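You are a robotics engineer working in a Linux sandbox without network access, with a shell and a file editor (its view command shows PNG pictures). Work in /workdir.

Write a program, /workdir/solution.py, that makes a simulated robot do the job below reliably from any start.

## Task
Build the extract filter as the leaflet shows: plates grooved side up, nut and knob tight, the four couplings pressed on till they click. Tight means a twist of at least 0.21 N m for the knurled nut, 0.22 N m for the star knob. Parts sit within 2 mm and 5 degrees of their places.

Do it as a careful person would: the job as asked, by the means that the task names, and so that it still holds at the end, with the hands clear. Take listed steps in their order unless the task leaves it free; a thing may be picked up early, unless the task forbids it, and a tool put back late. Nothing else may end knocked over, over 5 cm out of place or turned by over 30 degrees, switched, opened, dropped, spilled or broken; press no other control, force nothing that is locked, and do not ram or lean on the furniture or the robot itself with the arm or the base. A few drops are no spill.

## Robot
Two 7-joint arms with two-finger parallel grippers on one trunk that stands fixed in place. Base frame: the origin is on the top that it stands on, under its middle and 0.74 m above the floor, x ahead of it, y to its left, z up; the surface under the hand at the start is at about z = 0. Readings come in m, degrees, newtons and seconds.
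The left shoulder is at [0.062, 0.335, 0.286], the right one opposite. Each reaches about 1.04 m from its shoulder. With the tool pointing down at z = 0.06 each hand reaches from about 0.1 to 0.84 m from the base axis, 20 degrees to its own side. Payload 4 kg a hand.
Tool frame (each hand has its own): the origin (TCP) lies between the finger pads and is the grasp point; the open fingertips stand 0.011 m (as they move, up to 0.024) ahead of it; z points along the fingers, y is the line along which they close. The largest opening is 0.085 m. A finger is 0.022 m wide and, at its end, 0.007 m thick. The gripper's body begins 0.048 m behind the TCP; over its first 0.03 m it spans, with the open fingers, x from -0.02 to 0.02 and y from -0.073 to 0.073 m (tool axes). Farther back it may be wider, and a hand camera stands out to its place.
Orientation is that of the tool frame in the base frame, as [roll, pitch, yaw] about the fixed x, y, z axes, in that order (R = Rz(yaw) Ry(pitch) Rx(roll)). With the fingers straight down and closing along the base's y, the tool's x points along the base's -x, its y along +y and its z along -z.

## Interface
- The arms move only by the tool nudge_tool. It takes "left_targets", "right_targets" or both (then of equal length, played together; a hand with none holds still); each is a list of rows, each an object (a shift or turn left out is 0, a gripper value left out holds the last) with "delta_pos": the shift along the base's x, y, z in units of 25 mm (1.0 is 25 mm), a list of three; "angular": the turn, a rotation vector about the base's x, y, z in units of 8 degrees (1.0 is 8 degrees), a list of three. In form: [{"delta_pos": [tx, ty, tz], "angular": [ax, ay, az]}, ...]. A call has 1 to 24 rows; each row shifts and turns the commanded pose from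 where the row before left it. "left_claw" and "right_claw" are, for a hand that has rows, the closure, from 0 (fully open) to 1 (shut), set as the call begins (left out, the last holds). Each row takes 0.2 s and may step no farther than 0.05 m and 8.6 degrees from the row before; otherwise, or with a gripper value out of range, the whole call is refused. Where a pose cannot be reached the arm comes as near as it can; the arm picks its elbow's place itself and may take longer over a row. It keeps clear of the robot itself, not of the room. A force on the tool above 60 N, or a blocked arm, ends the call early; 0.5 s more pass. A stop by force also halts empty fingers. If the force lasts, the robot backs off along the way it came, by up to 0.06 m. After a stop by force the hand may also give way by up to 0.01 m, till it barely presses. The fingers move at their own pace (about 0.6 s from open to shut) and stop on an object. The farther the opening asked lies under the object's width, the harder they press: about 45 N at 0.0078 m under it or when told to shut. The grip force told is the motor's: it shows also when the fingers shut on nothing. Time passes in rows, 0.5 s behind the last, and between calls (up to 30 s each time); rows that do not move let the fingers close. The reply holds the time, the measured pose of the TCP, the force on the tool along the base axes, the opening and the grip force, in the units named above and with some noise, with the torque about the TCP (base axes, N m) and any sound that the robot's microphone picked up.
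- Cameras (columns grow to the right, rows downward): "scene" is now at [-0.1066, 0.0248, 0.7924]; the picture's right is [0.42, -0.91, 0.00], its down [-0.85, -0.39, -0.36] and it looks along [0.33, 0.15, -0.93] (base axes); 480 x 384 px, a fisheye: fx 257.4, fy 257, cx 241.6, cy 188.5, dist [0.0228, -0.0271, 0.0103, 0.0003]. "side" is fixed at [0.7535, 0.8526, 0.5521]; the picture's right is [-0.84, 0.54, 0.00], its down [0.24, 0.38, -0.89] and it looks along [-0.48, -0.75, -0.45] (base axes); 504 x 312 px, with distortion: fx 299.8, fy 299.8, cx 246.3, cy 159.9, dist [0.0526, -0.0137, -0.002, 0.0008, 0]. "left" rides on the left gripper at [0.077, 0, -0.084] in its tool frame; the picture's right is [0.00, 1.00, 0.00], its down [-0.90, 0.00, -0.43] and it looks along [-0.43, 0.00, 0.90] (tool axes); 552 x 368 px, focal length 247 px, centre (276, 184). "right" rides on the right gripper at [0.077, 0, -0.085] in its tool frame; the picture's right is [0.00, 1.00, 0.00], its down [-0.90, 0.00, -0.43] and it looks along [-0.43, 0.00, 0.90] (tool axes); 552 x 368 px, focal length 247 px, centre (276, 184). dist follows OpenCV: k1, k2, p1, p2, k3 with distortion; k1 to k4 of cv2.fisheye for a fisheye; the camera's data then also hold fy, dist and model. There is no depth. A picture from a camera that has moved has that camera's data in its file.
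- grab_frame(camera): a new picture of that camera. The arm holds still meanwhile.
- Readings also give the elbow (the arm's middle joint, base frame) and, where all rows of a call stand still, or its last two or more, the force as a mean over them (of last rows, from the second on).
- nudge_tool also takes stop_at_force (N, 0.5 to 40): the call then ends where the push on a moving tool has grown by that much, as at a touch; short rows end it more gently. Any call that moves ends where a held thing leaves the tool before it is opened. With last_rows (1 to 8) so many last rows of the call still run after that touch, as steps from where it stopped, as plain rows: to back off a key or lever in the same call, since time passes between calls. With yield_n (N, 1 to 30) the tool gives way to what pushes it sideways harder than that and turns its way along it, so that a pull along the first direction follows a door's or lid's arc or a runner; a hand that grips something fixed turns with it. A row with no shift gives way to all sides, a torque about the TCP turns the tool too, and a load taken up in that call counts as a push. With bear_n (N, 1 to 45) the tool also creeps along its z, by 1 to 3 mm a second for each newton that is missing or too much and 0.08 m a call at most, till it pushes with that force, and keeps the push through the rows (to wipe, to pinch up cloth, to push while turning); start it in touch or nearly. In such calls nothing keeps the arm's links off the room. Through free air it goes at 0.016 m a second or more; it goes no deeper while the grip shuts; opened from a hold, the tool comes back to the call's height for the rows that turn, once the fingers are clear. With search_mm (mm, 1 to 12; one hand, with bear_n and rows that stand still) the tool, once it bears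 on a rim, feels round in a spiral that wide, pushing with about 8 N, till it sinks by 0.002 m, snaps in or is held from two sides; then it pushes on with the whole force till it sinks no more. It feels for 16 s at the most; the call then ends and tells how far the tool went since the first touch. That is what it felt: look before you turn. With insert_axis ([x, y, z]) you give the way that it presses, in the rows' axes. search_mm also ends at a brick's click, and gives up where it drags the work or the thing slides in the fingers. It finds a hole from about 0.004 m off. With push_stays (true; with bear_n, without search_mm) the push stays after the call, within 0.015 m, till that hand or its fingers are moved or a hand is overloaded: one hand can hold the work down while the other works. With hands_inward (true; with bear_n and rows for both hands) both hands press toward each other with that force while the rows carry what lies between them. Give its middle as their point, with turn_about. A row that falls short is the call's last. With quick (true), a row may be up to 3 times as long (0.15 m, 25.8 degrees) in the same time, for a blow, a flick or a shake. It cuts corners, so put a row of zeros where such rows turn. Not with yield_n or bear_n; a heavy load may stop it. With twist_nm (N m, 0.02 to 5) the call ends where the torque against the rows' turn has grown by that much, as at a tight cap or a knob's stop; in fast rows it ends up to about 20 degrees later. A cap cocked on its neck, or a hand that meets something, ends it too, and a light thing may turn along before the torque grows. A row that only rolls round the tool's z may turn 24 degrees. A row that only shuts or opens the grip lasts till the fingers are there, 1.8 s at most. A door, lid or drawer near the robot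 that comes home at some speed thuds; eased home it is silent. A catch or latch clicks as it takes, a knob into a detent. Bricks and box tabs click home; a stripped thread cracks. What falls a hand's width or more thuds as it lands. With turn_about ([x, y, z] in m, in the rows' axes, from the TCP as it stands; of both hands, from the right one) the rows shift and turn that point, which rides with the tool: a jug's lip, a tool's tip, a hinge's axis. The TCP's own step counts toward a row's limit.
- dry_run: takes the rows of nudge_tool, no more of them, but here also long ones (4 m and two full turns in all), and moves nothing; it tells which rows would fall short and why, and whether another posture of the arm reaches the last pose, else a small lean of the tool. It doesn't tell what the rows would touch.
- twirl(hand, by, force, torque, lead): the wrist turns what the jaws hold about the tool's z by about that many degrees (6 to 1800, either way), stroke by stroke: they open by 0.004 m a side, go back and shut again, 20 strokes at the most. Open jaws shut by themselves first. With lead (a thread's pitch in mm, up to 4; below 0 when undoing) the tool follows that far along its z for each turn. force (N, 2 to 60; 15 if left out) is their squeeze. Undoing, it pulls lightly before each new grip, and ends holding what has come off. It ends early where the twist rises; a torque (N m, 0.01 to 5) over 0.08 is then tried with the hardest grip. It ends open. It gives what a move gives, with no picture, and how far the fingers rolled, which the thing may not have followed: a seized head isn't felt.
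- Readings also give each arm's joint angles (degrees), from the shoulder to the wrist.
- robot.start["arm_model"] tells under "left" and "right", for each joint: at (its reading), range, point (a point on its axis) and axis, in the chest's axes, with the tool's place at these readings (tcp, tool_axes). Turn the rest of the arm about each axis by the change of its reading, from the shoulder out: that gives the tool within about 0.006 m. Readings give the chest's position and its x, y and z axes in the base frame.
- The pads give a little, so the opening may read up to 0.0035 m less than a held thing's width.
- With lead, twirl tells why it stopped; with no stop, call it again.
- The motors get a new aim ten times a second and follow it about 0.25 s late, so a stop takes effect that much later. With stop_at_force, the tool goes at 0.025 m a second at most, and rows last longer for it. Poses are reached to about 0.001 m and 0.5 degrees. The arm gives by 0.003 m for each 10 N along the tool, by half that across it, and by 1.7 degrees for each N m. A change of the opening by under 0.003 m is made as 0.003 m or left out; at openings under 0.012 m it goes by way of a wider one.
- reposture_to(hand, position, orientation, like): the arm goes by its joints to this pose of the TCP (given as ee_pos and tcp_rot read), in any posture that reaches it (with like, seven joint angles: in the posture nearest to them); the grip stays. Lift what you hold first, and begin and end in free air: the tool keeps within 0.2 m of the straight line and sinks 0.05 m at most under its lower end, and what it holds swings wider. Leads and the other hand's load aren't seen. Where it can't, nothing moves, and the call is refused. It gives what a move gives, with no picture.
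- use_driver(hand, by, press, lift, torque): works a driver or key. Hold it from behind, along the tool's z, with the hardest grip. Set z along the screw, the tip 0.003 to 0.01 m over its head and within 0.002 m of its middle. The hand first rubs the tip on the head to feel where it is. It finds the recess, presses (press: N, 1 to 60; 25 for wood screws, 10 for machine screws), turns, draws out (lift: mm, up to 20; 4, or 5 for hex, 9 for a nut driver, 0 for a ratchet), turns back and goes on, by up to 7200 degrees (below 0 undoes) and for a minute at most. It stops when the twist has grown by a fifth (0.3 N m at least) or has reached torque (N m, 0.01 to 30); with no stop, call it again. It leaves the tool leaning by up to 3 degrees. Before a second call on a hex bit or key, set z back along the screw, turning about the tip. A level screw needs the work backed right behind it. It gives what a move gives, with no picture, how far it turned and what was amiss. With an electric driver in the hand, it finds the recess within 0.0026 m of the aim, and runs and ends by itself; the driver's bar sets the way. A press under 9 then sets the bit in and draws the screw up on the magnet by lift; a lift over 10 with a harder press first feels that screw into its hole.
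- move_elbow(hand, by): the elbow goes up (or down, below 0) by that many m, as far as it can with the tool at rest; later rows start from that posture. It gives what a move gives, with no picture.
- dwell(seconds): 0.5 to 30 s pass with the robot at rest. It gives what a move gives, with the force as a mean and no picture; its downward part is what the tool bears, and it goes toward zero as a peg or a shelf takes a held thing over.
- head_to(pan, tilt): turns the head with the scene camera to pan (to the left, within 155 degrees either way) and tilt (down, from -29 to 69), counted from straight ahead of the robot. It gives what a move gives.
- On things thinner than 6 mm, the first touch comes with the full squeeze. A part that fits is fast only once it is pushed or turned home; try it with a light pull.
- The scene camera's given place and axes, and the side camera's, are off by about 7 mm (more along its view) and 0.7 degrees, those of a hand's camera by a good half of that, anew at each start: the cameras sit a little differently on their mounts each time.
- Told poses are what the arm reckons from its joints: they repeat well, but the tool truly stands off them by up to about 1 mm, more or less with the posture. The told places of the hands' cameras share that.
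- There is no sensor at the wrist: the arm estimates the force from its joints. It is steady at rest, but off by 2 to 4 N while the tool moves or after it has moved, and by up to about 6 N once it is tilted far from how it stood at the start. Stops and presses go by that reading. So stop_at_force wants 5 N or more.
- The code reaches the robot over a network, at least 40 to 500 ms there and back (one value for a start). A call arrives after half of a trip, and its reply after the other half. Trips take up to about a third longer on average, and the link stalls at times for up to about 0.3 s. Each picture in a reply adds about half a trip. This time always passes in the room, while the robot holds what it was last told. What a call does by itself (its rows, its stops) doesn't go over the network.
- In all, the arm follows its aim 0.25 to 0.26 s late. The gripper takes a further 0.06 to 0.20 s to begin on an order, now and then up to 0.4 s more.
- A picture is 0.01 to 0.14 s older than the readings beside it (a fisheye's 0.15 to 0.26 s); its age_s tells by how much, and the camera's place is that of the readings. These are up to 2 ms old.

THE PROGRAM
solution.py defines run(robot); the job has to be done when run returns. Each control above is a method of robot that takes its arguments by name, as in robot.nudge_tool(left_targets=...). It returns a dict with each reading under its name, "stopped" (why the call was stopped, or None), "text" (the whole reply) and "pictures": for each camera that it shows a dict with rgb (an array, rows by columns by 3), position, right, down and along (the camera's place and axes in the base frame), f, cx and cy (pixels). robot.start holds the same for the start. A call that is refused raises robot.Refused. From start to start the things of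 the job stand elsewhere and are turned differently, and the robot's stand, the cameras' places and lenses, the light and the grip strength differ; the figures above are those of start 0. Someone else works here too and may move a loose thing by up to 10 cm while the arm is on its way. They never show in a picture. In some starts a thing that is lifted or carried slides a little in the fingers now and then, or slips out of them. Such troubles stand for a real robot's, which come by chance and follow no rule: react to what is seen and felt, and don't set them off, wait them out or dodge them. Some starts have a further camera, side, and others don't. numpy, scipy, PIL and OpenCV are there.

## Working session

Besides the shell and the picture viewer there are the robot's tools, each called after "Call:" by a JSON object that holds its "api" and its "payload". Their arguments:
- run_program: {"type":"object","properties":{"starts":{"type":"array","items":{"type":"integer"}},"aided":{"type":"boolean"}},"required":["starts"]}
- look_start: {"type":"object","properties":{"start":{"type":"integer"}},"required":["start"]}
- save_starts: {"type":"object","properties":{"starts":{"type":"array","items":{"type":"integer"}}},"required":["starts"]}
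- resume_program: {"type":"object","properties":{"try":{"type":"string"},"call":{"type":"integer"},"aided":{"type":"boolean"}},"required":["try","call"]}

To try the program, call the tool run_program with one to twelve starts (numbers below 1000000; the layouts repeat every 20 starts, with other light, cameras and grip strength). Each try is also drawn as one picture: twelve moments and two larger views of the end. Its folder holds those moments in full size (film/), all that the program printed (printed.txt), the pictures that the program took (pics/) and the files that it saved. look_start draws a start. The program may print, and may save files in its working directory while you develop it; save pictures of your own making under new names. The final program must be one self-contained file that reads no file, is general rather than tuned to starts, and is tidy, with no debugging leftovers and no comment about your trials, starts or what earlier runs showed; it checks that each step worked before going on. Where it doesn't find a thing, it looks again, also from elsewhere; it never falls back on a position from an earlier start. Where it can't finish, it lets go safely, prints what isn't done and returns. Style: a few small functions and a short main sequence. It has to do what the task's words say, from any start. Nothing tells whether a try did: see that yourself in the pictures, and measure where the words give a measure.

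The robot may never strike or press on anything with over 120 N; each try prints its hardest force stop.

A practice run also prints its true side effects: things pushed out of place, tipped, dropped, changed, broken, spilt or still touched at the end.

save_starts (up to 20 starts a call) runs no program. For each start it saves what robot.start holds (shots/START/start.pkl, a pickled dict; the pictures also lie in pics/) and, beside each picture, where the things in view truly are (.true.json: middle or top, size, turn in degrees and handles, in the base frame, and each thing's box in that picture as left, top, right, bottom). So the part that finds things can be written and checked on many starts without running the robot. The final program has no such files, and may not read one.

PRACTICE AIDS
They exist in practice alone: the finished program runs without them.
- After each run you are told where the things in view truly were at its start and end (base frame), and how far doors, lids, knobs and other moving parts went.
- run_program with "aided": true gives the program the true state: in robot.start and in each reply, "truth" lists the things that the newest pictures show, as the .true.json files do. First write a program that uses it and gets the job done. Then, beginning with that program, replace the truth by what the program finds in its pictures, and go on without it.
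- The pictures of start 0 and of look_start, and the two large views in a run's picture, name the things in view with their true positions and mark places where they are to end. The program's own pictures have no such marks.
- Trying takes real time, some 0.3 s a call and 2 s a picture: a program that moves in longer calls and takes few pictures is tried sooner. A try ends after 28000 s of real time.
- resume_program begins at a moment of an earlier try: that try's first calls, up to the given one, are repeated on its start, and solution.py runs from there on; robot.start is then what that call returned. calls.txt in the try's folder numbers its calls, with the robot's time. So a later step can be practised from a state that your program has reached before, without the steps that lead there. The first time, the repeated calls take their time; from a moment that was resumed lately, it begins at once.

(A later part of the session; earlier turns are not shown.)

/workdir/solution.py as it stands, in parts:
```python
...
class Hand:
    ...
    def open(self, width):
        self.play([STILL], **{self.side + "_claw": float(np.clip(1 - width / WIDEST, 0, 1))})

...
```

Call:
{"api": "run_program", "payload": {"starts": [136,137,138,139,140,141,142,143,144,145,146,147], "aided": false}}

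```text
start 136: the program ran to its end; ended at 1876 s after 693 calls; force stops 0; side effects: none; picture: runs/040_start136/film.png
truly, at the start (base frame, m): outlet plate middle [0.112, 0.127, 0.005], turned 3.0 degrees; filter pad middle [0.222, 0.544, 0.019], turned -103.0 degrees; inlet plate middle [0.263, -0.213, 0.005], turned -23.0 degrees; filter pad middle [0.203, 0.458, 0.019], turned -103.0 degrees; outlet plate middle [0.611, -0.2, 0.005], turned -82.0 degrees; filter pad middle [0.184, 0.372, 0.019], turned -103.0 degrees; inlet plate middle [0.42, -0.395, 0.005], turned 143.0 degrees; filter pad middle [0.291, 0.483, 0.019], turned -103.0 degrees; outlet plate middle [0.503, -0.169, 0.005], turned 84.0 degrees; filter pad middle [0.271, 0.398, 0.019], turned -103.0 degrees; pressure disc middle [0.405, -0.277, 0.005], turned 178.0 degrees; filter bell middle [0.406, 0.082, 0.068], turned -12.0 degrees; sealing washer middle [0.256, -0.375, 0.004], turned 90.0 degrees; knurled nut middle [0.212, -0.066, 0.007], turned -72.0 degrees; star knob middle [0.37, -0.162, 0.013], turned 36.0 degrees; inlet tail middle [0.218, 0.179, 0.011], turned -14.0 degrees
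truly, at the end (base frame, m): outlet plate middle [0.289, 0.11, 0.097], turned -96.0 degrees; filter pad middle [0.29, 0.11, 0.048], turned 37.0 degrees; inlet plate middle [0.289, 0.11, 0.055], turned -152.0 degrees; filter pad middle [0.29, 0.111, 0.104], turned -124.0 degrees; outlet plate middle [0.29, 0.109, 0.041], turned -22.0 degrees; filter pad middle [0.29, 0.109, 0.09], turned -143.0 degrees; inlet plate middle [0.29, 0.11, 0.083], turned 2.0 degrees; filter pad middle [0.289, 0.11, 0.062], turned 57.0 degrees; outlet plate middle [0.29, 0.11, 0.069], turned 154.0 degrees; filter pad middle [0.29, 0.11, 0.076], turned 176.0 degrees; pressure disc middle [0.29, 0.111, 0.111], turned 25.0 degrees; filter bell middle [0.29, 0.11, 0.096], turned 148.0 degrees; sealing washer middle [0.291, 0.11, 0.167], turned 116.0 degrees; knurled nut middle [0.29, 0.11, 0.123], turned -64.0 degrees; star knob middle [0.29, 0.11, 0.184], turned 36.0 degrees; inlet tail middle [0.29, 0.234, 0.057], turned 35.0 degrees
Setback: the bell is not where it was

start 137: the program ran to its end; ended at 1707 s after 683 calls; force stops 0; side effects: none; picture: runs/040_start137/film.png
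truly, at the start (base frame, m): outlet plate middle [0.199, -0.11, 0.005], turned -76.0 degrees; filter pad middle [0.235, 0.313, 0.019], turned -90.0 degrees; inlet plate middle [0.463, -0.366, 0.005], turned -84.0 degrees; filter pad middle [0.235, 0.225, 0.019], turned -90.0 degrees; outlet plate middle [0.207, -0.383, 0.005], turned -117.0 degrees; filter pad middle [0.235, 0.137, 0.019], turned -90.0 degrees; inlet plate middle [0.351, -0.57, 0.005], turned -101.0 degrees; filter pad middle [0.315, 0.269, 0.019], turned -90.0 degrees; outlet plate middle [0.489, -0.466, 0.005], turned 23.0 degrees; filter pad middle [0.315, 0.181, 0.019], turned -90.0 degrees; pressure disc middle [0.167, -0.493, 0.005], turned -119.0 degrees; filter bell middle [0.412, -0.278, 0.068], turned -87.0 degrees; sealing washer middle [0.385, -0.145, 0.004], turned -151.0 degrees; knurled nut middle [0.233, -0.306, 0.007], turned 137.0 degrees; star knob middle [0.303, -0.485, 0.013], turned 111.0 degrees; inlet tail middle [0.408, 0.282, 0.011], turned -160.0 degrees
truly, at the end (base frame, m): outlet plate middle [0.29, -0.089, 0.097], turned -136.0 degrees; filter pad middle [0.289, -0.09, 0.104], turned 49.0 degrees; inlet plate middle [0.29, -0.09, 0.055], turned 95.0 degrees; filter pad middle [0.29, -0.09, 0.076], turned 38.0 degrees; outlet plate middle [0.29, -0.09, 0.041], turned -117.0 degrees; filter pad middle [0.289, -0.09, 0.048], turned 32.0 degrees; inlet plate middle [0.29, -0.09, 0.083], turned -22.0 degrees; filter pad middle [0.29, -0.09, 0.09], turned 61.0 degrees; outlet plate middle [0.29, -0.089, 0.069], turned -97.0 degrees; filter pad middle [0.289, -0.09, 0.062], turned 62.0 degrees; pressure disc middle [0.29, -0.09, 0.111], turned -158.0 degrees;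 filter bell middle [0.29, -0.09, 0.096], turned -29.0 degrees; sealing washer middle [0.29, -0.09, 0.167], turned 49.0 degrees; knurled nut middle [0.29, -0.09, 0.123], turned 155.0 degrees; star knob middle [0.29, -0.09, 0.184], turned 137.0 degrees; inlet tail middle [0.29, 0.036, 0.057], turned 109.0 degrees

start 138: the program ran to its end; ended at 1833 s after 679 calls; force stops 0; side effects: none; picture: runs/040_start138/film.png
truly, at the start (base frame, m): outlet plate middle [0.219, -0.318, 0.005], turned 148.0 degrees; inlet plate middle [0.154, 0.057, 0.005], turned 68.0 degrees; filter pad middle [0.182, 0.405, 0.019], turned -94.0 degrees; outlet plate middle [0.028, -0.222, 0.005], turned -125.0 degrees; filter pad middle [0.175, 0.317, 0.019], turned -94.0 degrees; inlet plate middle [0.251, -0.152, 0.005], turned -179.0 degrees; filter pad middle [0.265, 0.443, 0.019], turned -94.0 degrees; outlet plate middle [0.117, -0.141, 0.005], turned 81.0 degrees; filter pad middle [0.258, 0.355, 0.019], turned -94.0 degrees; pressure disc middle [0.412, -0.264, 0.005], turned 172.0 degrees; filter bell middle [0.349, -0.033, 0.068], turned -9.0 degrees; sealing washer middle [0.473, -0.218, 0.004], turned -5.0 degrees; knurled nut middle [0.098, -0.441, 0.007], turned 154.0 degrees; star knob middle [0.324, -0.281, 0.013], turned -142.0 degrees; inlet tail middle [0.371, 0.448, 0.011], turned 39.0 degrees; pressure gauge middle [0.487, 0.415, 0.021], turned 149.0 degrees
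truly, at the end (base frame, m): outlet plate middle [0.241, 0.06, 0.069], turned 127.0 degrees; filter pad middle [0.241, 0.06, 0.104], turned -26.0 degrees; inlet plate middle [0.24, 0.061, 0.083], turned 88.0 degrees; filter pad middle [0.24, 0.06, 0.076], turned -43.0 degrees; outlet plate middle [0.241, 0.06, 0.097], turned -165.0 degrees; filter pad middle [0.241, 0.06, 0.048], turned -62.0 degrees; inlet plate middle [0.241, 0.06, 0.055], turned -150.0 degrees; filter pad middle [0.24, 0.06, 0.09], turned -26.0 degrees; outlet plate middle [0.24, 0.061, 0.041], turned -22.0 degrees; filter pad middle [0.24, 0.06, 0.062], turned -43.0 degrees; pressure disc middle [0.24, 0.061, 0.111], turned 33.0 degrees; filter bell middle [0.24, 0.06, 0.096], turned 2.0 degrees; sealing washer middle [0.24, 0.06, 0.167], turned 10.0 degrees; knurled nut middle [0.24, 0.06, 0.123], turned -154.0 degrees; star knob middle [0.24, 0.06, 0.183], turned 20.0 degrees; inlet tail middle [0.24, 0.185, 0.056], turned 31.0 degrees

start 139: the program ran to its end; ended at 1677 s after 601 calls; force stops 0; side effects: none; picture: runs/040_start139/film.png
truly, at the start (base frame, m): outlet plate middle [0.189, -0.199, 0.005], turned 171.0 degrees; filter pad middle [0.234, 0.376, 0.019], turned -89.0 degrees; inlet plate middle [0.4, -0.125, 0.005], turned 108.0 degrees; filter pad middle [0.235, 0.288, 0.019], turned -89.0 degrees; outlet plate middle [0.308, -0.397, 0.005], turned -141.0 degrees; filter pad middle [0.236, 0.2, 0.019], turned -89.0 degrees; inlet plate middle [0.443, -0.399, 0.005], turned 51.0 degrees; filter pad middle [0.314, 0.333, 0.019], turned -89.0 degrees; outlet plate middle [0.136, -0.072, 0.005], turned 92.0 degrees; filter pad middle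 [0.315, 0.245, 0.019], turned -89.0 degrees; pressure disc middle [0.539, -0.362, 0.005], turned -22.0 degrees; filter bell middle [0.351, -0.241, 0.068], turned -166.0 degrees; sealing washer middle [0.388, -0.324, 0.004], turned 29.0 degrees; knurled nut middle [0.421, -0.005, 0.007], turned 161.0 degrees; star knob middle [0.126, -0.418, 0.013], turned -139.0 degrees; inlet tail middle [0.065, 0.141, 0.011], turned -32.0 degrees
truly, at the end (base frame, m): outlet plate middle [0.29, 0.01, 0.069], turned 180.0 degrees; filter pad middle [0.29, 0.01, 0.104], turned -78.0 degrees; inlet plate middle [0.291, 0.01, 0.055], turned -12.0 degrees; filter pad middle [0.29, 0.01, 0.076], turned -88.0 degrees; outlet plate middle [0.29, 0.01, 0.097], turned 115.0 degrees; filter pad middle [0.29, 0.01, 0.048], turned -88.0 degrees; inlet plate middle [0.291, 0.01, 0.083], turned -79.0 degrees; filter pad middle [0.29, 0.01, 0.09], turned -47.0 degrees; outlet plate middle [0.29, 0.011, 0.041], turned 133.0 degrees; filter pad middle [0.29, 0.01, 0.062], turned -57.0 degrees; filter bell middle [0.29, 0.01, 0.096], turned -143.0 degrees; knurled nut middle [0.29, 0.01, 0.123], turned -5.0 degrees; star knob middle [0.29, 0.01, 0.184], turned 24.0 degrees; inlet tail middle [0.29, 0.135, 0.056], turned 31.0 degrees; pressure gauge middle [0.29, 0.085, 0.053], turned -37.0 degrees; drain cap middle [0.29, -0.065, 0.044], turned -12.0 degrees

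start 140: the program ran to its end; ended at 1678 s after 667 calls; force stops 0; side effects: none; picture: runs/040_start140/film.png
truly, at the start (base frame, m): outlet plate middle [0.262, -0.102, 0.005], turned 9.0 degrees; filter pad middle [0.226, 0.486, 0.019], turned -95.0 degrees; inlet plate middle [0.018, -0.226, 0.005], turned 73.0 degrees; filter pad middle [0.218, 0.398, 0.019], turned -95.0 degrees; outlet plate middle [0.409, -0.135, 0.005], turned 78.0 degrees; filter pad middle [0.21, 0.31, 0.019], turned -95.0 degrees; inlet plate middle [0.127, 0.208, 0.005], turned 64.0 degrees; filter pad middle [0.302, 0.434, 0.019], turned -95.0 degrees; outlet plate middle [0.112, -0.044, 0.005], turned -75.0 degrees; filter pad middle [0.293, 0.347, 0.019], turned -95.0 degrees; pressure disc middle [0.266, -0.245, 0.005], turned 150.0 degrees; filter bell middle [0.532, -0.192, 0.068], turned 133.0 degrees; sealing washer middle [0.461, -0.298, 0.004], turned -111.0 degrees; knurled nut middle [0.167, 0.062, 0.007], turned 64.0 degrees; star knob middle [0.394, -0.389, 0.013], turned -110.0 degrees; inlet tail middle [0.411, 0.437, 0.011], turned -135.0 degrees
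truly, at the end (base frame, m): outlet plate middle [0.29, 0.11, 0.069], turned -108.0 degrees; filter pad middle [0.291, 0.11, 0.104], turned -57.0 degrees; inlet plate middle [0.29, 0.109, 0.083], turned -166.0 degrees; filter pad middle [0.29, 0.11, 0.076], turned -56.0 degrees; outlet plate middle [0.29, 0.11, 0.041], turned -40.0 degrees; filter pad middle [0.291, 0.11, 0.048], turned -95.0 degrees; inlet plate middle [0.29, 0.11, 0.055], turned 44.0 degrees; filter pad middle [0.29, 0.11, 0.09], turned -63.0 degrees; outlet plate middle [0.29, 0.11, 0.097], turned -164.0 degrees; filter pad middle [0.29, 0.11, 0.062], turned -65.0 degrees; pressure disc middle [0.291, 0.11, 0.111], turned 11.0 degrees; filter bell middle [0.291, 0.11, 0.096], turned 172.0 degrees; knurled nut middle [0.29, 0.11, 0.123], turned 110.0 degrees; star knob middle [0.29, 0.11, 0.184], turned -142.0 degrees; inlet tail middle [0.29, 0.236, 0.057], turned 54.0 degrees; pressure gauge middle [0.29, 0.185, 0.053], turned -147.0 degrees

start 141: the program ran to its end; ended at 1726 s after 677 calls; force stops 0; side effects: none; picture: runs/040_start141/film.png
truly, at the start (base frame, m): outlet plate middle [0.045, -0.197, 0.005], turned 16.0 degrees; filter pad middle [0.178, 0.371, 0.019], turned -74.0 degrees; inlet plate middle [0.201, -0.156, 0.005], turned 92.0 degrees; filter pad middle [0.201, 0.286, 0.019], turned -74.0 degrees; outlet plate middle [0.242, -0.354, 0.005], turned 63.0 degrees; filter pad middle [0.225, 0.201, 0.019], turned -74.0 degrees; inlet plate middle [0.392, 0.06, 0.005], turned -126.0 degrees; filter pad middle [0.266, 0.35, 0.019], turned -74.0 degrees; outlet plate middle [0.486, -0.375, 0.005], turned 66.0 degrees; filter pad middle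 [0.29, 0.265, 0.019], turned -74.0 degrees; pressure disc middle [0.351, -0.372, 0.005], turned -15.0 degrees; filter bell middle [0.378, -0.203, 0.068], turned -64.0 degrees; sealing washer middle [0.334, -0.282, 0.004], turned -111.0 degrees; knurled nut middle [0.156, -0.034, 0.007], turned -18.0 degrees; star knob middle [0.406, -0.05, 0.013], turned 179.0 degrees; inlet tail middle [0.532, 0.452, 0.011], turned -49.0 degrees
truly, at the end (base frame, m): outlet plate middle [0.291, 0.01, 0.041], turned 38.0 degrees; filter pad middle [0.29, 0.01, 0.104], turned -65.0 degrees; inlet plate middle [0.29, 0.009, 0.083], turned 69.0 degrees; filter pad middle [0.29, 0.01, 0.076], turned -83.0 degrees; outlet plate middle [0.29, 0.01, 0.097], turned 14.0 degrees; filter pad middle [0.29, 0.01, 0.048], turned -84.0 degrees; inlet plate middle [0.291, 0.01, 0.055], turned -11.0 degrees; filter pad middle [0.29, 0.01, 0.09], turned -71.0 degrees; outlet plate middle [0.291, 0.01, 0.069], turned -70.0 degrees; filter pad middle [0.29, 0.01, 0.062], turned -65.0 degrees; pressure disc middle [0.29, 0.01, 0.111], turned -128.0 degrees; filter bell middle [0.29, 0.01, 0.096], turned 127.0 degrees; sealing washer middle [0.29, 0.011, 0.167], turned -90.0 degrees; knurled nut middle [0.29, 0.01, 0.123], turned 58.0 degrees; star knob middle [0.29, 0.01, 0.184], turned -22.0 degrees; inlet tail middle [0.29, 0.135, 0.056], turned 70.0 degrees
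Setback: the pressure disc is not in the fingers

start 142: the program ran to its end; ended at 2332 s after 931 calls; force stops 0; side effects: none; picture: runs/040_start142/film.png
truly, at the start (base frame, m): outlet plate middle [0.372, -0.152, 0.005], turned 148.0 degrees; filter pad middle [0.246, 0.433, 0.019], turned -90.0 degrees; inlet plate middle [0.252, -0.172, 0.005], turned 70.0 degrees; filter pad middle [0.246, 0.345, 0.019], turned -90.0 degrees; outlet plate middle [0.181, -0.347, 0.005], turned -48.0 degrees; filter pad middle [0.247, 0.257, 0.019], turned -90.0 degrees; inlet plate middle [0.195, -0.028, 0.005], turned 115.0 degrees; filter pad middle [0.326, 0.39, 0.019], turned -90.0 degrees; outlet plate middle [0.071, -0.097, 0.005], turned -175.0 degrees; filter pad middle [0.326, 0.302, 0.019], turned -90.0 degrees; pressure disc middle [0.386, -0.378, 0.005], turned -23.0 degrees; filter bell middle [0.388, -0.003, 0.068], turned -46.0 degrees; sealing washer middle [0.215, -0.262, 0.004], turned -171.0 degrees; knurled nut middle [0.288, -0.245, 0.007], turned -8.0 degrees; star knob middle [0.468, -0.47, 0.013], turned 107.0 degrees; inlet tail middle [0.554, 0.218, 0.011], turned -142.0 degrees
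truly, at the end (base frame, m): outlet plate middle [0.289, 0.01, 0.069], turned -46.0 degrees; filter pad middle [0.29, 0.011, 0.104], turned 90.0 degrees; inlet plate middle [0.29, 0.01, 0.055], turned -112.0 degrees; filter pad middle [0.29, 0.01, 0.076], turned 71.0 degrees; outlet plate middle [0.29, 0.009, 0.097], turned 163.0 degrees; filter pad middle [0.29, 0.01, 0.048], turned 47.0 degrees; inlet plate middle [0.29, 0.01, 0.083], turned -66.0 degrees; filter pad middle [0.29, 0.01, 0.09], turned 89.0 degrees; outlet plate middle [0.29, 0.01, 0.041], turned 84.0 degrees; filter pad middle [0.29, 0.01, 0.062], turned 64.0 degrees; pressure disc middle [0.289, 0.01, 0.111], turned 147.0 degrees; filter bell middle [0.29, 0.01, 0.096], turned -70.0 degrees; knurled nut middle [0.29, 0.01, 0.123], turned -179.0 degrees; star knob middle [0.29, 0.01, 0.184], turned 88.0 degrees; inlet tail middle [0.29, 0.135, 0.056], turned 56.0 degrees; pressure gauge middle [0.29, 0.085, 0.053], turned 96.0 degrees
Setback: the knurled nut has moved
Setback: the bell is not in the fingers

start 143: the program ran to its end; ended at 1537 s after 613 calls; force stops 0; side effects: none; picture: runs/040_start143/film.png
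truly, at the start (base frame, m): outlet plate middle [0.121, 0.217, 0.005], turned -8.0 degrees; filter pad middle [0.202, 0.556, 0.019], turned -93.0 degrees; inlet plate middle [0.118, 0.078, 0.005], turned -163.0 degrees; filter pad middle [0.196, 0.468, 0.019], turned -93.0 degrees; outlet plate middle [0.19, -0.318, 0.005], turned 42.0 degrees; filter pad middle [0.191, 0.38, 0.019], turned -93.0 degrees; inlet plate middle [0.009, -0.094, 0.005], turned -82.0 degrees; filter pad middle [0.279, 0.507, 0.019], turned -93.0 degrees; outlet plate middle [0.376, -0.004, 0.005], turned 70.0 degrees; filter pad middle [0.273, 0.419, 0.019], turned -93.0 degrees; pressure disc middle [0.273, -0.216, 0.005], turned -128.0 degrees; filter bell middle [0.333, -0.313, 0.068], turned 92.0 degrees; sealing washer middle [0.301, -0.059, 0.004], turned 64.0 degrees; knurled nut middle [0.343, 0.118, 0.007], turned 2.0 degrees; star knob middle [0.227, -0.084, 0.013], turned 34.0 degrees; inlet tail middle [0.016, 0.447, 0.011], turned -51.0 degrees
truly, at the end (base frame, m): outlet plate middle [0.241, 0.16, 0.069], turned 22.0 degrees; filter pad middle [0.24, 0.16, 0.104], turned 45.0 degrees; inlet plate middle [0.24, 0.16, 0.083], turned -153.0 degrees; filter pad middle [0.241, 0.16, 0.076], turned -54.0 degrees; outlet plate middle [0.241, 0.16, 0.097], turned -118.0 degrees; filter pad middle [0.24, 0.159, 0.048], turned -71.0 degrees; inlet plate middle [0.24, 0.16, 0.055], turned -142.0 degrees; filter pad middle [0.24, 0.159, 0.09], turned -174.0 degrees; outlet plate middle [0.24, 0.159, 0.041], turned -60.0 degrees; filter pad middle [0.24, 0.159, 0.062], turned -54.0 degrees; pressure disc middle [0.239, 0.16, 0.111], turned 96.0 degrees; filter bell middle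 [0.24, 0.161, 0.096], turned 152.0 degrees; sealing washer middle [0.24, 0.16, 0.167], turned 73.0 degrees; knurled nut middle [0.24, 0.16, 0.123], turned 81.0 degrees; star knob middle [0.24, 0.16, 0.184], turned 35.0 degrees; inlet tail middle [0.24, 0.285, 0.056], turned 55.0 degrees

start 144: the program ran to its end; ended at 2049 s after 783 calls; force stops 0; side effects: none; picture: runs/040_start144/film.png
truly, at the start (base frame, m): outlet plate middle [0.201, 0.095, 0.005], turned -82.0 degrees; filter pad middle [0.309, 0.559, 0.019], turned -97.0 degrees; inlet plate middle [0.39, 0.065, 0.005], turned -127.0 degrees; filter pad middle [0.299, 0.471, 0.019], turned -97.0 degrees; outlet plate middle [0.117, 0.039, 0.005], turned 75.0 degrees; filter pad middle [0.289, 0.384, 0.019], turned -97.0 degrees; inlet plate middle [0.294, -0.085, 0.005], turned -85.0 degrees; filter pad middle [0.383, 0.506, 0.019], turned -97.0 degrees; outlet plate middle [0.391, -0.073, 0.005], turned -8.0 degrees; filter pad middle [0.373, 0.419, 0.019], turned -97.0 degrees; pressure disc middle [0.078, -0.164, 0.005], turned -136.0 degrees; filter bell middle [0.574, -0.292, 0.068], turned 62.0 degrees; sealing washer middle [0.365, -0.424, 0.004], turned 130.0 degrees; knurled nut middle [0.39, -0.182, 0.007], turned 117.0 degrees; star knob middle [0.461, -0.219, 0.013], turned 92.0 degrees; inlet tail middle [0.12, 0.245, 0.011], turned 177.0 degrees
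truly, at the end (base frame, m): outlet plate middle [0.29, 0.11, 0.097], turned 88.0 degrees; filter pad middle [0.29, 0.11, 0.062], turned 44.0 degrees; inlet plate middle [0.29, 0.11, 0.055], turned -78.0 degrees; filter pad middle [0.29, 0.109, 0.104], turned -46.0 degrees; outlet plate middle [0.291, 0.11, 0.069], turned 55.0 degrees; filter pad middle [0.291, 0.11, 0.076], turned -58.0 degrees; inlet plate middle [0.291, 0.11, 0.083], turned -86.0 degrees; filter pad middle [0.29, 0.11, 0.048], turned 54.0 degrees; outlet plate middle [0.29, 0.11, 0.041], turned 13.0 degrees; filter pad middle [0.29, 0.111, 0.09], turned -144.0 degrees; pressure disc middle [0.291, 0.11, 0.111], turned 114.0 degrees; filter bell middle [0.29, 0.111, 0.096], turned -97.0 degrees; knurled nut middle [0.29, 0.11, 0.123], turned 58.0 degrees; star knob middle [0.29, 0.11, 0.184], turned 98.0 degrees; inlet tail middle [0.29, 0.235, 0.056], turned 56.0 degrees; pressure gauge middle [0.29, 0.185, 0.053], turned 34.0 degrees
Setback: the green plate is not in the fingers
Setback: the bell is not in the fingers

start 145: the program ran to its end; ended at 1534 s after 585 calls; force stops 0; side effects: none; picture: runs/040_start145/film.png
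truly, at the start (base frame, m): outlet plate middle [0.186, 0.008, 0.005], turned -174.0 degrees; filter pad middle [0.246, 0.395, 0.019], turned -91.0 degrees; inlet plate middle [0.538, -0.261, 0.005], turned 78.0 degrees; filter pad middle [0.244, 0.307, 0.019], turned -91.0 degrees; outlet plate middle [0.596, -0.394, 0.005], turned 21.0 degrees; filter pad middle [0.243, 0.219, 0.019], turned -91.0 degrees; inlet plate middle [0.196, -0.342, 0.005], turned 136.0 degrees; filter pad middle [0.325, 0.349, 0.019], turned -91.0 degrees; outlet plate middle [0.397, -0.316, 0.005], turned 171.0 degrees; filter pad middle [0.323, 0.261, 0.019], turned -91.0 degrees; pressure disc middle [0.185, -0.488, 0.005], turned 161.0 degrees; filter bell middle [0.416, -0.132, 0.068], turned -113.0 degrees; sealing washer middle [0.284, -0.167, 0.004], turned -89.0 degrees; knurled nut middle [0.428, -0.024, 0.007], turned 142.0 degrees; star knob middle [0.22, -0.164, 0.013], turned -13.0 degrees; inlet tail middle [0.552, 0.279, 0.011], turned 106.0 degrees
truly, at the end (base frame, m): outlet plate middle [0.29, 0.01, 0.097], turned -54.0 degrees; filter pad middle [0.29, 0.01, 0.104], turned -63.0 degrees; inlet plate middle [0.29, 0.01, 0.055], turned 117.0 degrees; filter pad middle [0.29, 0.009, 0.076], turned -82.0 degrees; outlet plate middle [0.29, 0.01, 0.041], turned 21.0 degrees; filter pad middle [0.29, 0.009, 0.048], turned -93.0 degrees; inlet plate middle [0.29, 0.011, 0.083], turned 126.0 degrees; filter pad middle [0.29, 0.01, 0.09], turned -63.0 degrees; outlet plate middle [0.29, 0.01, 0.069], turned 39.0 degrees; filter pad middle [0.29, 0.01, 0.062], turned -69.0 degrees; pressure disc middle [0.29, 0.011, 0.111], turned 123.0 degrees; filter bell middle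 [0.29, 0.01, 0.096], turned 75.0 degrees; knurled nut middle [0.29, 0.01, 0.123], turned -101.0 degrees; star knob middle [0.29, 0.01, 0.184], turned -72.0 degrees; inlet tail middle [0.29, 0.135, 0.056], turned 68.0 degrees; pressure gauge middle [0.29, 0.085, 0.053], turned 86.0 degrees

start 146: the program ran to its end; ended at 1909 s after 704 calls; force stops 0; side effects: none; picture: runs/040_start146/film.png
truly, at the start (base frame, m): outlet plate middle [0.197, -0.211, 0.005], turned 132.0 degrees; filter pad middle [0.186, 0.404, 0.019], turned -96.0 degrees; inlet plate middle [0.152, -0.451, 0.005], turned -3.0 degrees; filter pad middle [0.177, 0.317, 0.019], turned -96.0 degrees; outlet plate middle [0.578, -0.38, 0.005], turned -60.0 degrees; filter pad middle [0.168, 0.229, 0.019], turned -96.0 degrees; inlet plate middle [0.423, 0.009, 0.005], turned -36.0 degrees; filter pad middle [0.261, 0.352, 0.019], turned -96.0 degrees; outlet plate middle [0.059, -0.214, 0.005], turned -65.0 degrees; filter pad middle [0.252, 0.265, 0.019], turned -96.0 degrees; pressure disc middle [0.362, -0.493, 0.005], turned 123.0 degrees; filter bell middle [0.316, -0.205, 0.068], turned 19.0 degrees; sealing washer middle [0.414, -0.273, 0.004], turned -139.0 degrees; knurled nut middle [0.442, -0.075, 0.007], turned 18.0 degrees; star knob middle [0.333, -0.381, 0.013], turned 154.0 degrees; inlet tail middle [0.413, 0.147, 0.011], turned 97.0 degrees
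truly, at the end (base frame, m): outlet plate middle [0.291, 0.01, 0.097], turned -119.0 degrees; filter pad middle [0.29, 0.01, 0.104], turned -74.0 degrees; inlet plate middle [0.291, 0.01, 0.083], turned -33.0 degrees; filter pad middle [0.291, 0.01, 0.076], turned -96.0 degrees; outlet plate middle [0.291, 0.01, 0.041], turned 161.0 degrees; filter pad middle [0.29, 0.01, 0.048], turned -104.0 degrees; inlet plate middle [0.29, 0.01, 0.055], turned -176.0 degrees; filter pad middle [0.29, 0.01, 0.09], turned -74.0 degrees; outlet plate middle [0.29, 0.01, 0.069], turned -75.0 degrees; filter pad middle [0.291, 0.01, 0.062], turned -96.0 degrees; pressure disc middle [0.29, 0.009, 0.111], turned 62.0 degrees; filter bell middle [0.29, 0.01, 0.096], turned -72.0 degrees; sealing washer middle [0.29, 0.01, 0.167], turned -20.0 degrees; knurled nut middle [0.29, 0.01, 0.123], turned -52.0 degrees; star knob middle [0.29, 0.01, 0.184], turned 148.0 degrees; inlet tail middle [0.29, 0.135, 0.056], turned 40.0 degrees
Setback: the sealing washer has moved

start 147: the program ran to its end; ended at 1733 s after 641 calls; force stops 0; side effects: none; picture: runs/040_start147/film.png
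truly, at the start (base frame, m): outlet plate middle [0.166, -0.026, 0.005], turned 137.0 degrees; filter pad middle [0.227, 0.376, 0.019], turned -64.0 degrees; inlet plate middle [0.131, -0.152, 0.005], turned -103.0 degrees; filter pad middle [0.265, 0.297, 0.019], turned -64.0 degrees; outlet plate middle [0.215, -0.348, 0.005], turned 32.0 degrees; filter pad middle [0.303, 0.218, 0.019], turned -64.0 degrees; inlet plate middle [0.476, -0.363, 0.005], turned -104.0 degrees; filter pad middle [0.318, 0.371, 0.019], turned -64.0 degrees; outlet plate middle [0.184, -0.502, 0.005], turned 9.0 degrees; filter pad middle [0.356, 0.292, 0.019], turned -64.0 degrees; pressure disc middle [0.313, -0.215, 0.005], turned 156.0 degrees; filter bell middle [0.35, -0.338, 0.068], turned -96.0 degrees; sealing washer middle [0.362, 0.003, 0.004], turned 128.0 degrees; knurled nut middle [0.45, -0.074, 0.007], turned 86.0 degrees; star knob middle [0.016, -0.104, 0.013], turned 39.0 degrees; inlet tail middle [0.433, 0.009, 0.011], turned 69.0 degrees
truly, at the end (base frame, m): outlet plate middle [0.291, 0.01, 0.097], turned -163.0 degrees; filter pad middle [0.29, 0.01, 0.104], turned -44.0 degrees; inlet plate middle [0.29, 0.01, 0.055], turned -75.0 degrees; filter pad middle [0.289, 0.01, 0.076], turned -57.0 degrees; outlet plate middle [0.29, 0.01, 0.041], turned -19.0 degrees; filter pad middle [0.29, 0.01, 0.048], turned -56.0 degrees; inlet plate middle [0.29, 0.01, 0.083], turned 145.0 degrees; filter pad middle [0.289, 0.01, 0.09], turned -25.0 degrees; outlet plate middle [0.29, 0.011, 0.069], turned -41.0 degrees; filter pad middle [0.29, 0.01, 0.062], turned -35.0 degrees; pressure disc middle [0.29, 0.01, 0.111], turned 147.0 degrees; filter bell middle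 [0.29, 0.01, 0.096], turned -46.0 degrees; sealing washer middle [0.29, 0.01, 0.167], turned 75.0 degrees; knurled nut middle [0.29, 0.01, 0.123], turned -47.0 degrees; star knob middle [0.29, 0.01, 0.184], turned -114.0 degrees; inlet tail middle [0.29, 0.134, 0.057], turned -5.0 degrees
Setback: the red tail has moved
```

```bash
cd /workdir && md5sum solution.py; ls runs/040_start136 runs/040_start136/film; tail -3 runs/040_start136/calls.txt; grep -c twirl runs/040_start*/calls.txt; cat runs/040_start142/printed.txt | cut -c1-300; cat mont.py crop.py
```

```text
6942f1a5c901be93f4f0ba9ad6a4c69d  solution.py
runs/040_start136:
calls.txt
film
film.png
pics
printed.txt
solution.py

runs/040_start136/film:
00_0s.png
01_55s.png
02_106s.png
03_176s.png
04_277s.png
05_432s.png
06_596s.png
07_776s.png
08_1018s.png
09_1259s.png
10_1606s.png
11_1876s.png
691 1873.2 s nudge_tool
692 1874.4 s nudge_tool
693 1875.7 s nudge_tool
runs/040_start136/calls.txt:7
runs/040_start137/calls.txt:7
runs/040_start138/calls.txt:7
runs/040_start139/calls.txt:7
runs/040_start140/calls.txt:7
runs/040_start141/calls.txt:6
runs/040_start142/calls.txt:6
runs/040_start143/calls.txt:7
runs/040_start144/calls.txt:7
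runs/040_start145/calls.txt:7
runs/040_start146/calls.txt:6
runs/040_start147/calls.txt:7
Setback: the knurled nut has moved
Setback: the bell is not in the fingers
import sys,cv2,numpy as np
# usage: mont.py out cols scale rot files...
out,cols,sc,rot=sys.argv[1],int(sys.argv[2]),float(sys.argv[3]),int(sys.argv[4])
ims=[]
for f in sys.argv[5:]:
    a=cv2.imread(f)
    if rot: a=a[::-1,::-1]
    a=cv2.resize(a,None,fx=sc,fy=sc,interpolation=cv2.INTER_CUBIC)
    cv2.putText(a,f.split('/')[-1][:-4],(4,16),0,0.55,(0,255,255),1,cv2.LINE_AA)
    ims.append(a)
H=max(i.shape[0] for i in ims);W=max(i.shape[1] for i in ims)
ims=[np.pad(i,((0,H-i.shape[0]),(0,W-i.shape[1]),(0,0))) for i in ims]
while len(ims)%cols: ims.append(ims[0]*0)
cv2.imwrite(out,np.vstack([np.hstack(ims[i:i+cols]) for i in range(0,len(ims),cols)]))
import sys,cv2,numpy as np
# usage: crop.py out cols scale x0 y0 x1 y1 files...
out,cols,sc=sys.argv[1],int(sys.argv[2]),float(sys.argv[3]); x0,y0,x1,y1=map(int,sys.argv[4:8]); ims=[]
for f in sys.argv[8:]:
    a=cv2.resize(cv2.imread(f)[y0:y1,x0:x1],None,fx=sc,fy=sc,interpolation=cv2.INTER_CUBIC)
    cv2.putText(a,f.split('/')[-1][:-4],(4,16),0,0.55,(0,255,255),1,cv2.LINE_AA); ims.append(a)
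while len(ims)%cols: ims.append(ims[0]*0)
cv2.imwrite(out,np.vstack([np.hstack(ims[i:i+cols]) for i in range(0,len(ims),cols)]))
```

View /workdir/runs/040_start142/film.png

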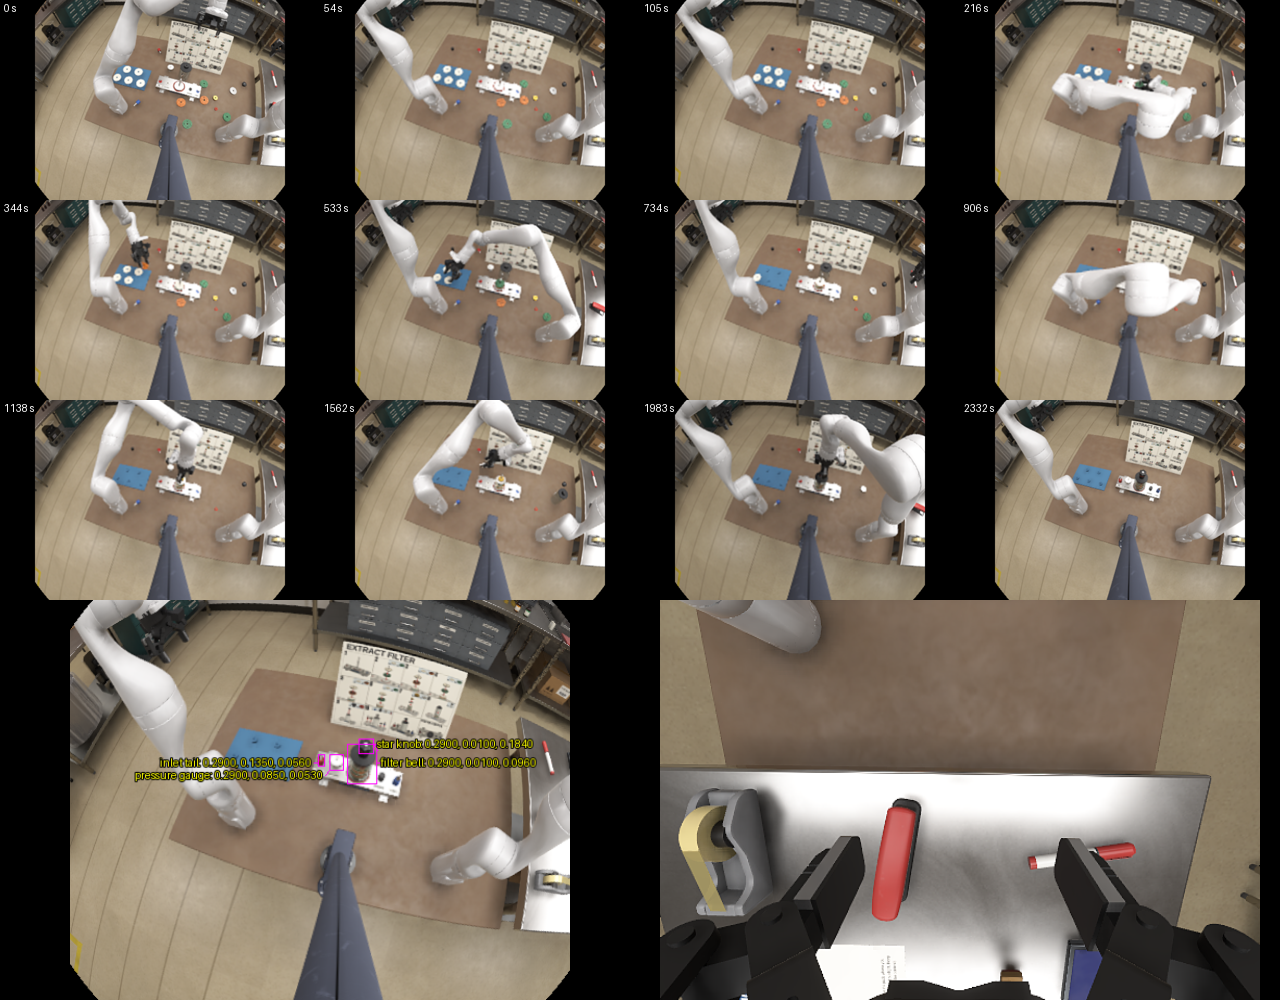

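```bash
cd /workdir && python3 - <<'E'
import cv2,glob,numpy as np
ims=[];last=[]
for s in range(136,148):
    f=sorted(glob.glob(f'runs/040_start{s}/film/*.png'))[-1]; a=cv2.imread(f)
    h,w=a.shape[:2]; c=a[int(.2*h):int(.72*h),int(.25*w):int(.9*w)]
    c=cv2.resize(c,(480,int(480*c.shape[0]/c.shape[1])),interpolation=cv2.INTER_CUBIC); cv2.putText(c,str(s),(4,18),0,.6,(0,255,255),2); ims.append(c)
    f=sorted(glob.glob(f'runs/040_start{s}/pics/*.png'))[-1]; a=cv2.resize(cv2.imread(f),(480,320),interpolation=cv2.INTER_AREA); cv2.putText(a,str(s),(4,18),0,.6,(0,255,255),2); last.append(a)
H=min(i.shape[0] for i in ims); ims=[i[:H] for i in ims]
cv2.imwrite('tmp/end040.png',np.vstack([np.hstack(ims[i:i+3]) for i in range(0,12,3)]))
cv2.imwrite('tmp/last040.png',np.vstack([np.hstack(last[i:i+3]) for i in range(0,12,3)]))
E
for s in $(seq 136 147); do echo "$s: $(tr '\n' '|' < runs/040_start$s/printed.txt)"; cmp -s runs/040_start$s/solution.py solution.py || echo differs; done
```

```text
136: Setback: the bell is not where it was|
137: 
138: 
139: 
140: 
141: Setback: the pressure disc is not in the fingers|
142: Setback: the knurled nut has moved|Setback: the bell is not in the fingers|
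143: 
144: Setback: the green plate is not in the fingers|Setback: the bell is not in the fingers|
145: 
146: Setback: the sealing washer has moved|
147: Setback: the red tail has moved|
```

View /workdir/tmp/end040.png

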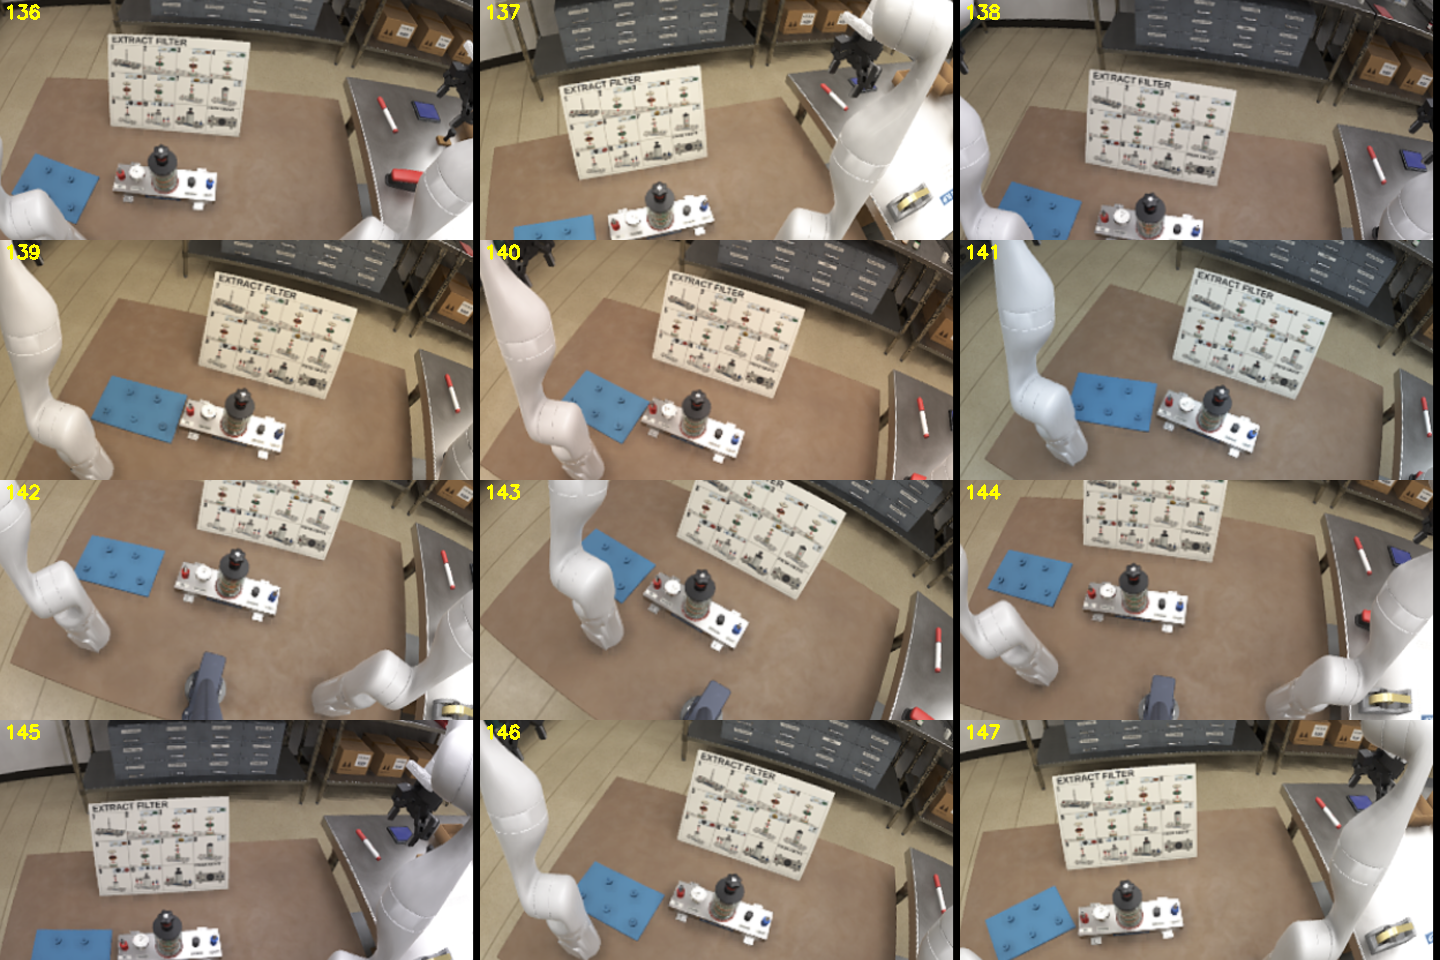

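View /workdir/tmp/last040.png

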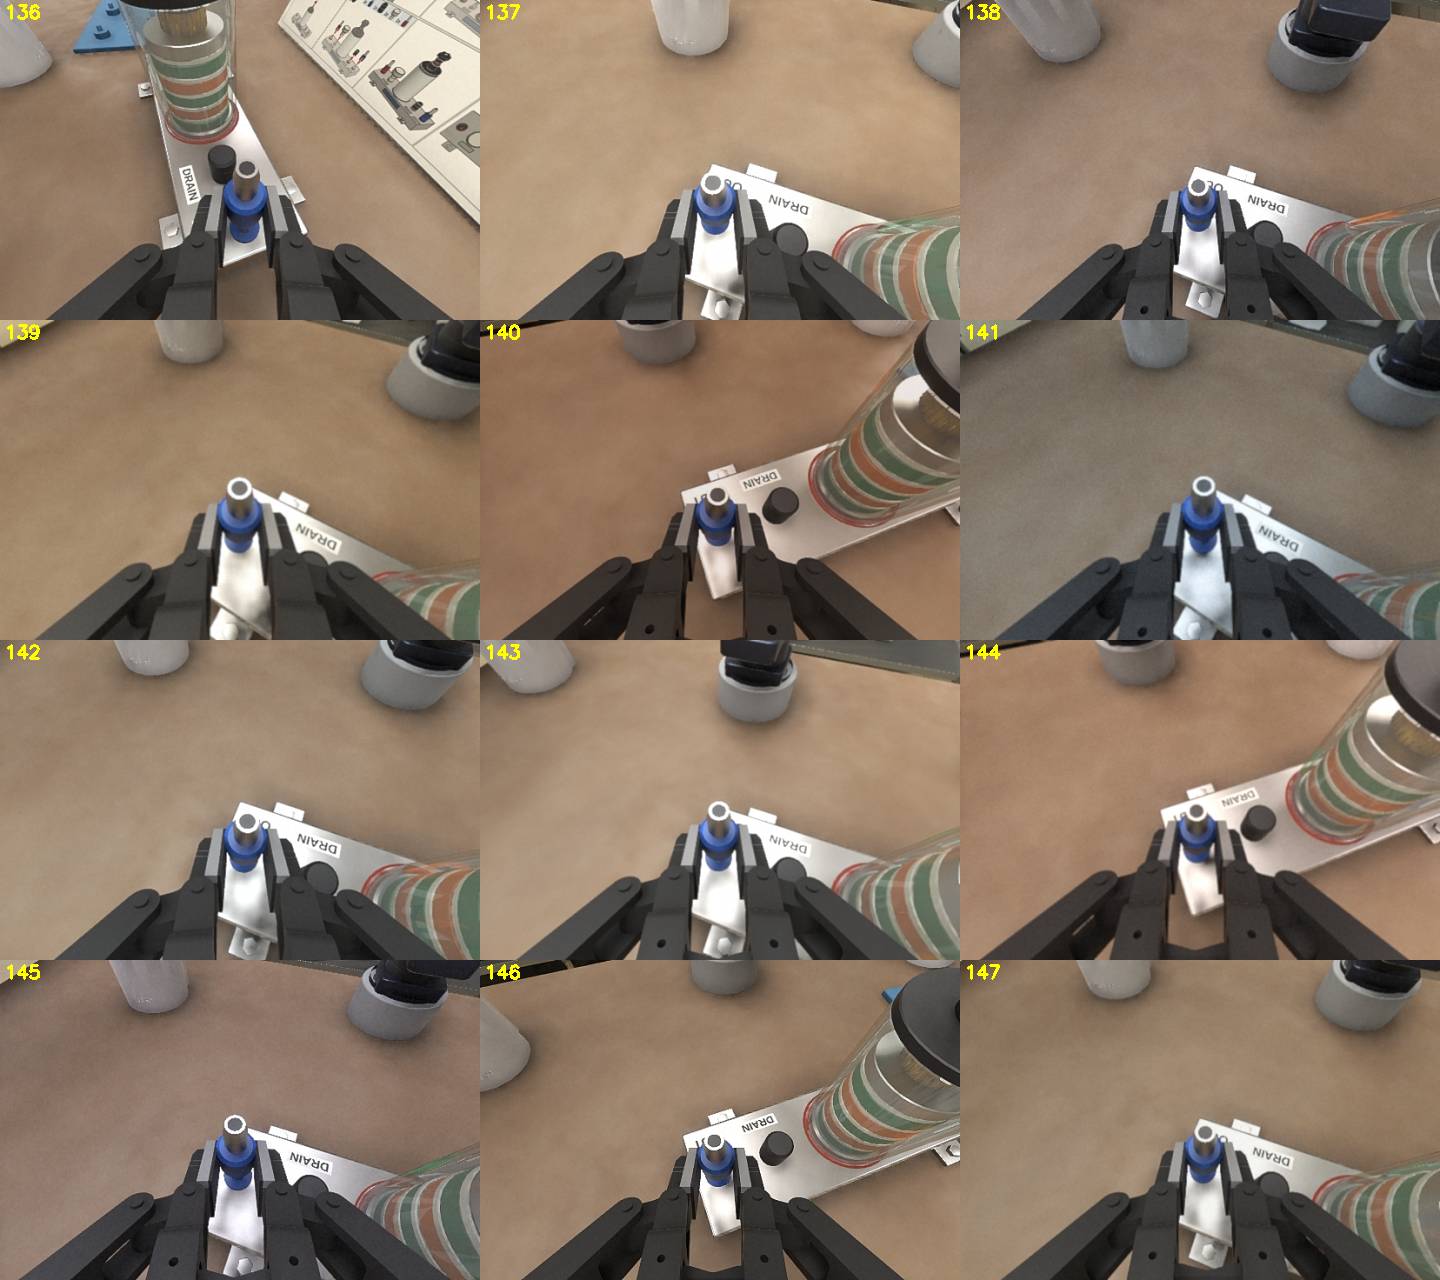

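```bash
cd /workdir && python3 - <<'E'
import cv2,glob,os,numpy as np
def grabs(s):
    d=f'runs/040_start{s}'; C=[l.split() for l in open(d+'/calls.txt')]
    g=[int(c[0]) for c in C if c[3]=='grab_frame']; tw=[int(c[0]) for c in C if c[3]=='twirl']
    fs=[f for f in sorted(glob.glob(d+'/pics/*.png')) if '/000_' not in f]
    return dict(zip(g[-len(fs):],fs)),tw
ims=[]
for s in (138,139,140,142,144,145):
    P,tw=grabs(s); first=[b for a,b in zip(tw,tw[1:]) if b-a>10][0]
    n=[k for k in P if k<first][-4]; a=cv2.imread(P[n])[60:330,126:426].copy(); cv2.putText(a,f'{s} washer',(4,18),0,.6,(0,255,255),2); ims.append(a)
P,tw=grabs(144); pl=[]
for k,f in P.items():
    if k>tw[0]: break
    a=cv2.imread(f); c=a[150:290,216:336].astype(float); b,g,r=c[...,0],c[...,1],c[...,2]
    share=max(((g>r*1.15)&(g>b*1.1)).mean(),((r>g*1.55)&(g>b*1.25)).mean())
    if share>.3: a=a[60:330,126:426].copy(); cv2.putText(a,f'144 call {k}',(4,18),0,.6,(0,255,255),2); pl.append(a)
print(len(pl)); ims+=pl[:18]
while len(ims)%6: ims.append(ims[0]*0)
cv2.imwrite('tmp/chk.png',cv2.resize(np.vstack([np.hstack(ims[i:i+6]) for i in range(0,len(ims),6)]),None,fx=.85,fy=.85,interpolation=cv2.INTER_AREA))
E
grep -nE "#" solution.py | grep -iE "start [0-9]|trial|run [0-9]|debug|todo" ; grep -nE "open\(['\"]|imread|imwrite|pickle|truth|print\(" solution.py
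```

```text
12
1387:            print("Setback:", setback)
1399:        print("Not fitted:", ", ".join(kind.name for kind in table.to_do))
```

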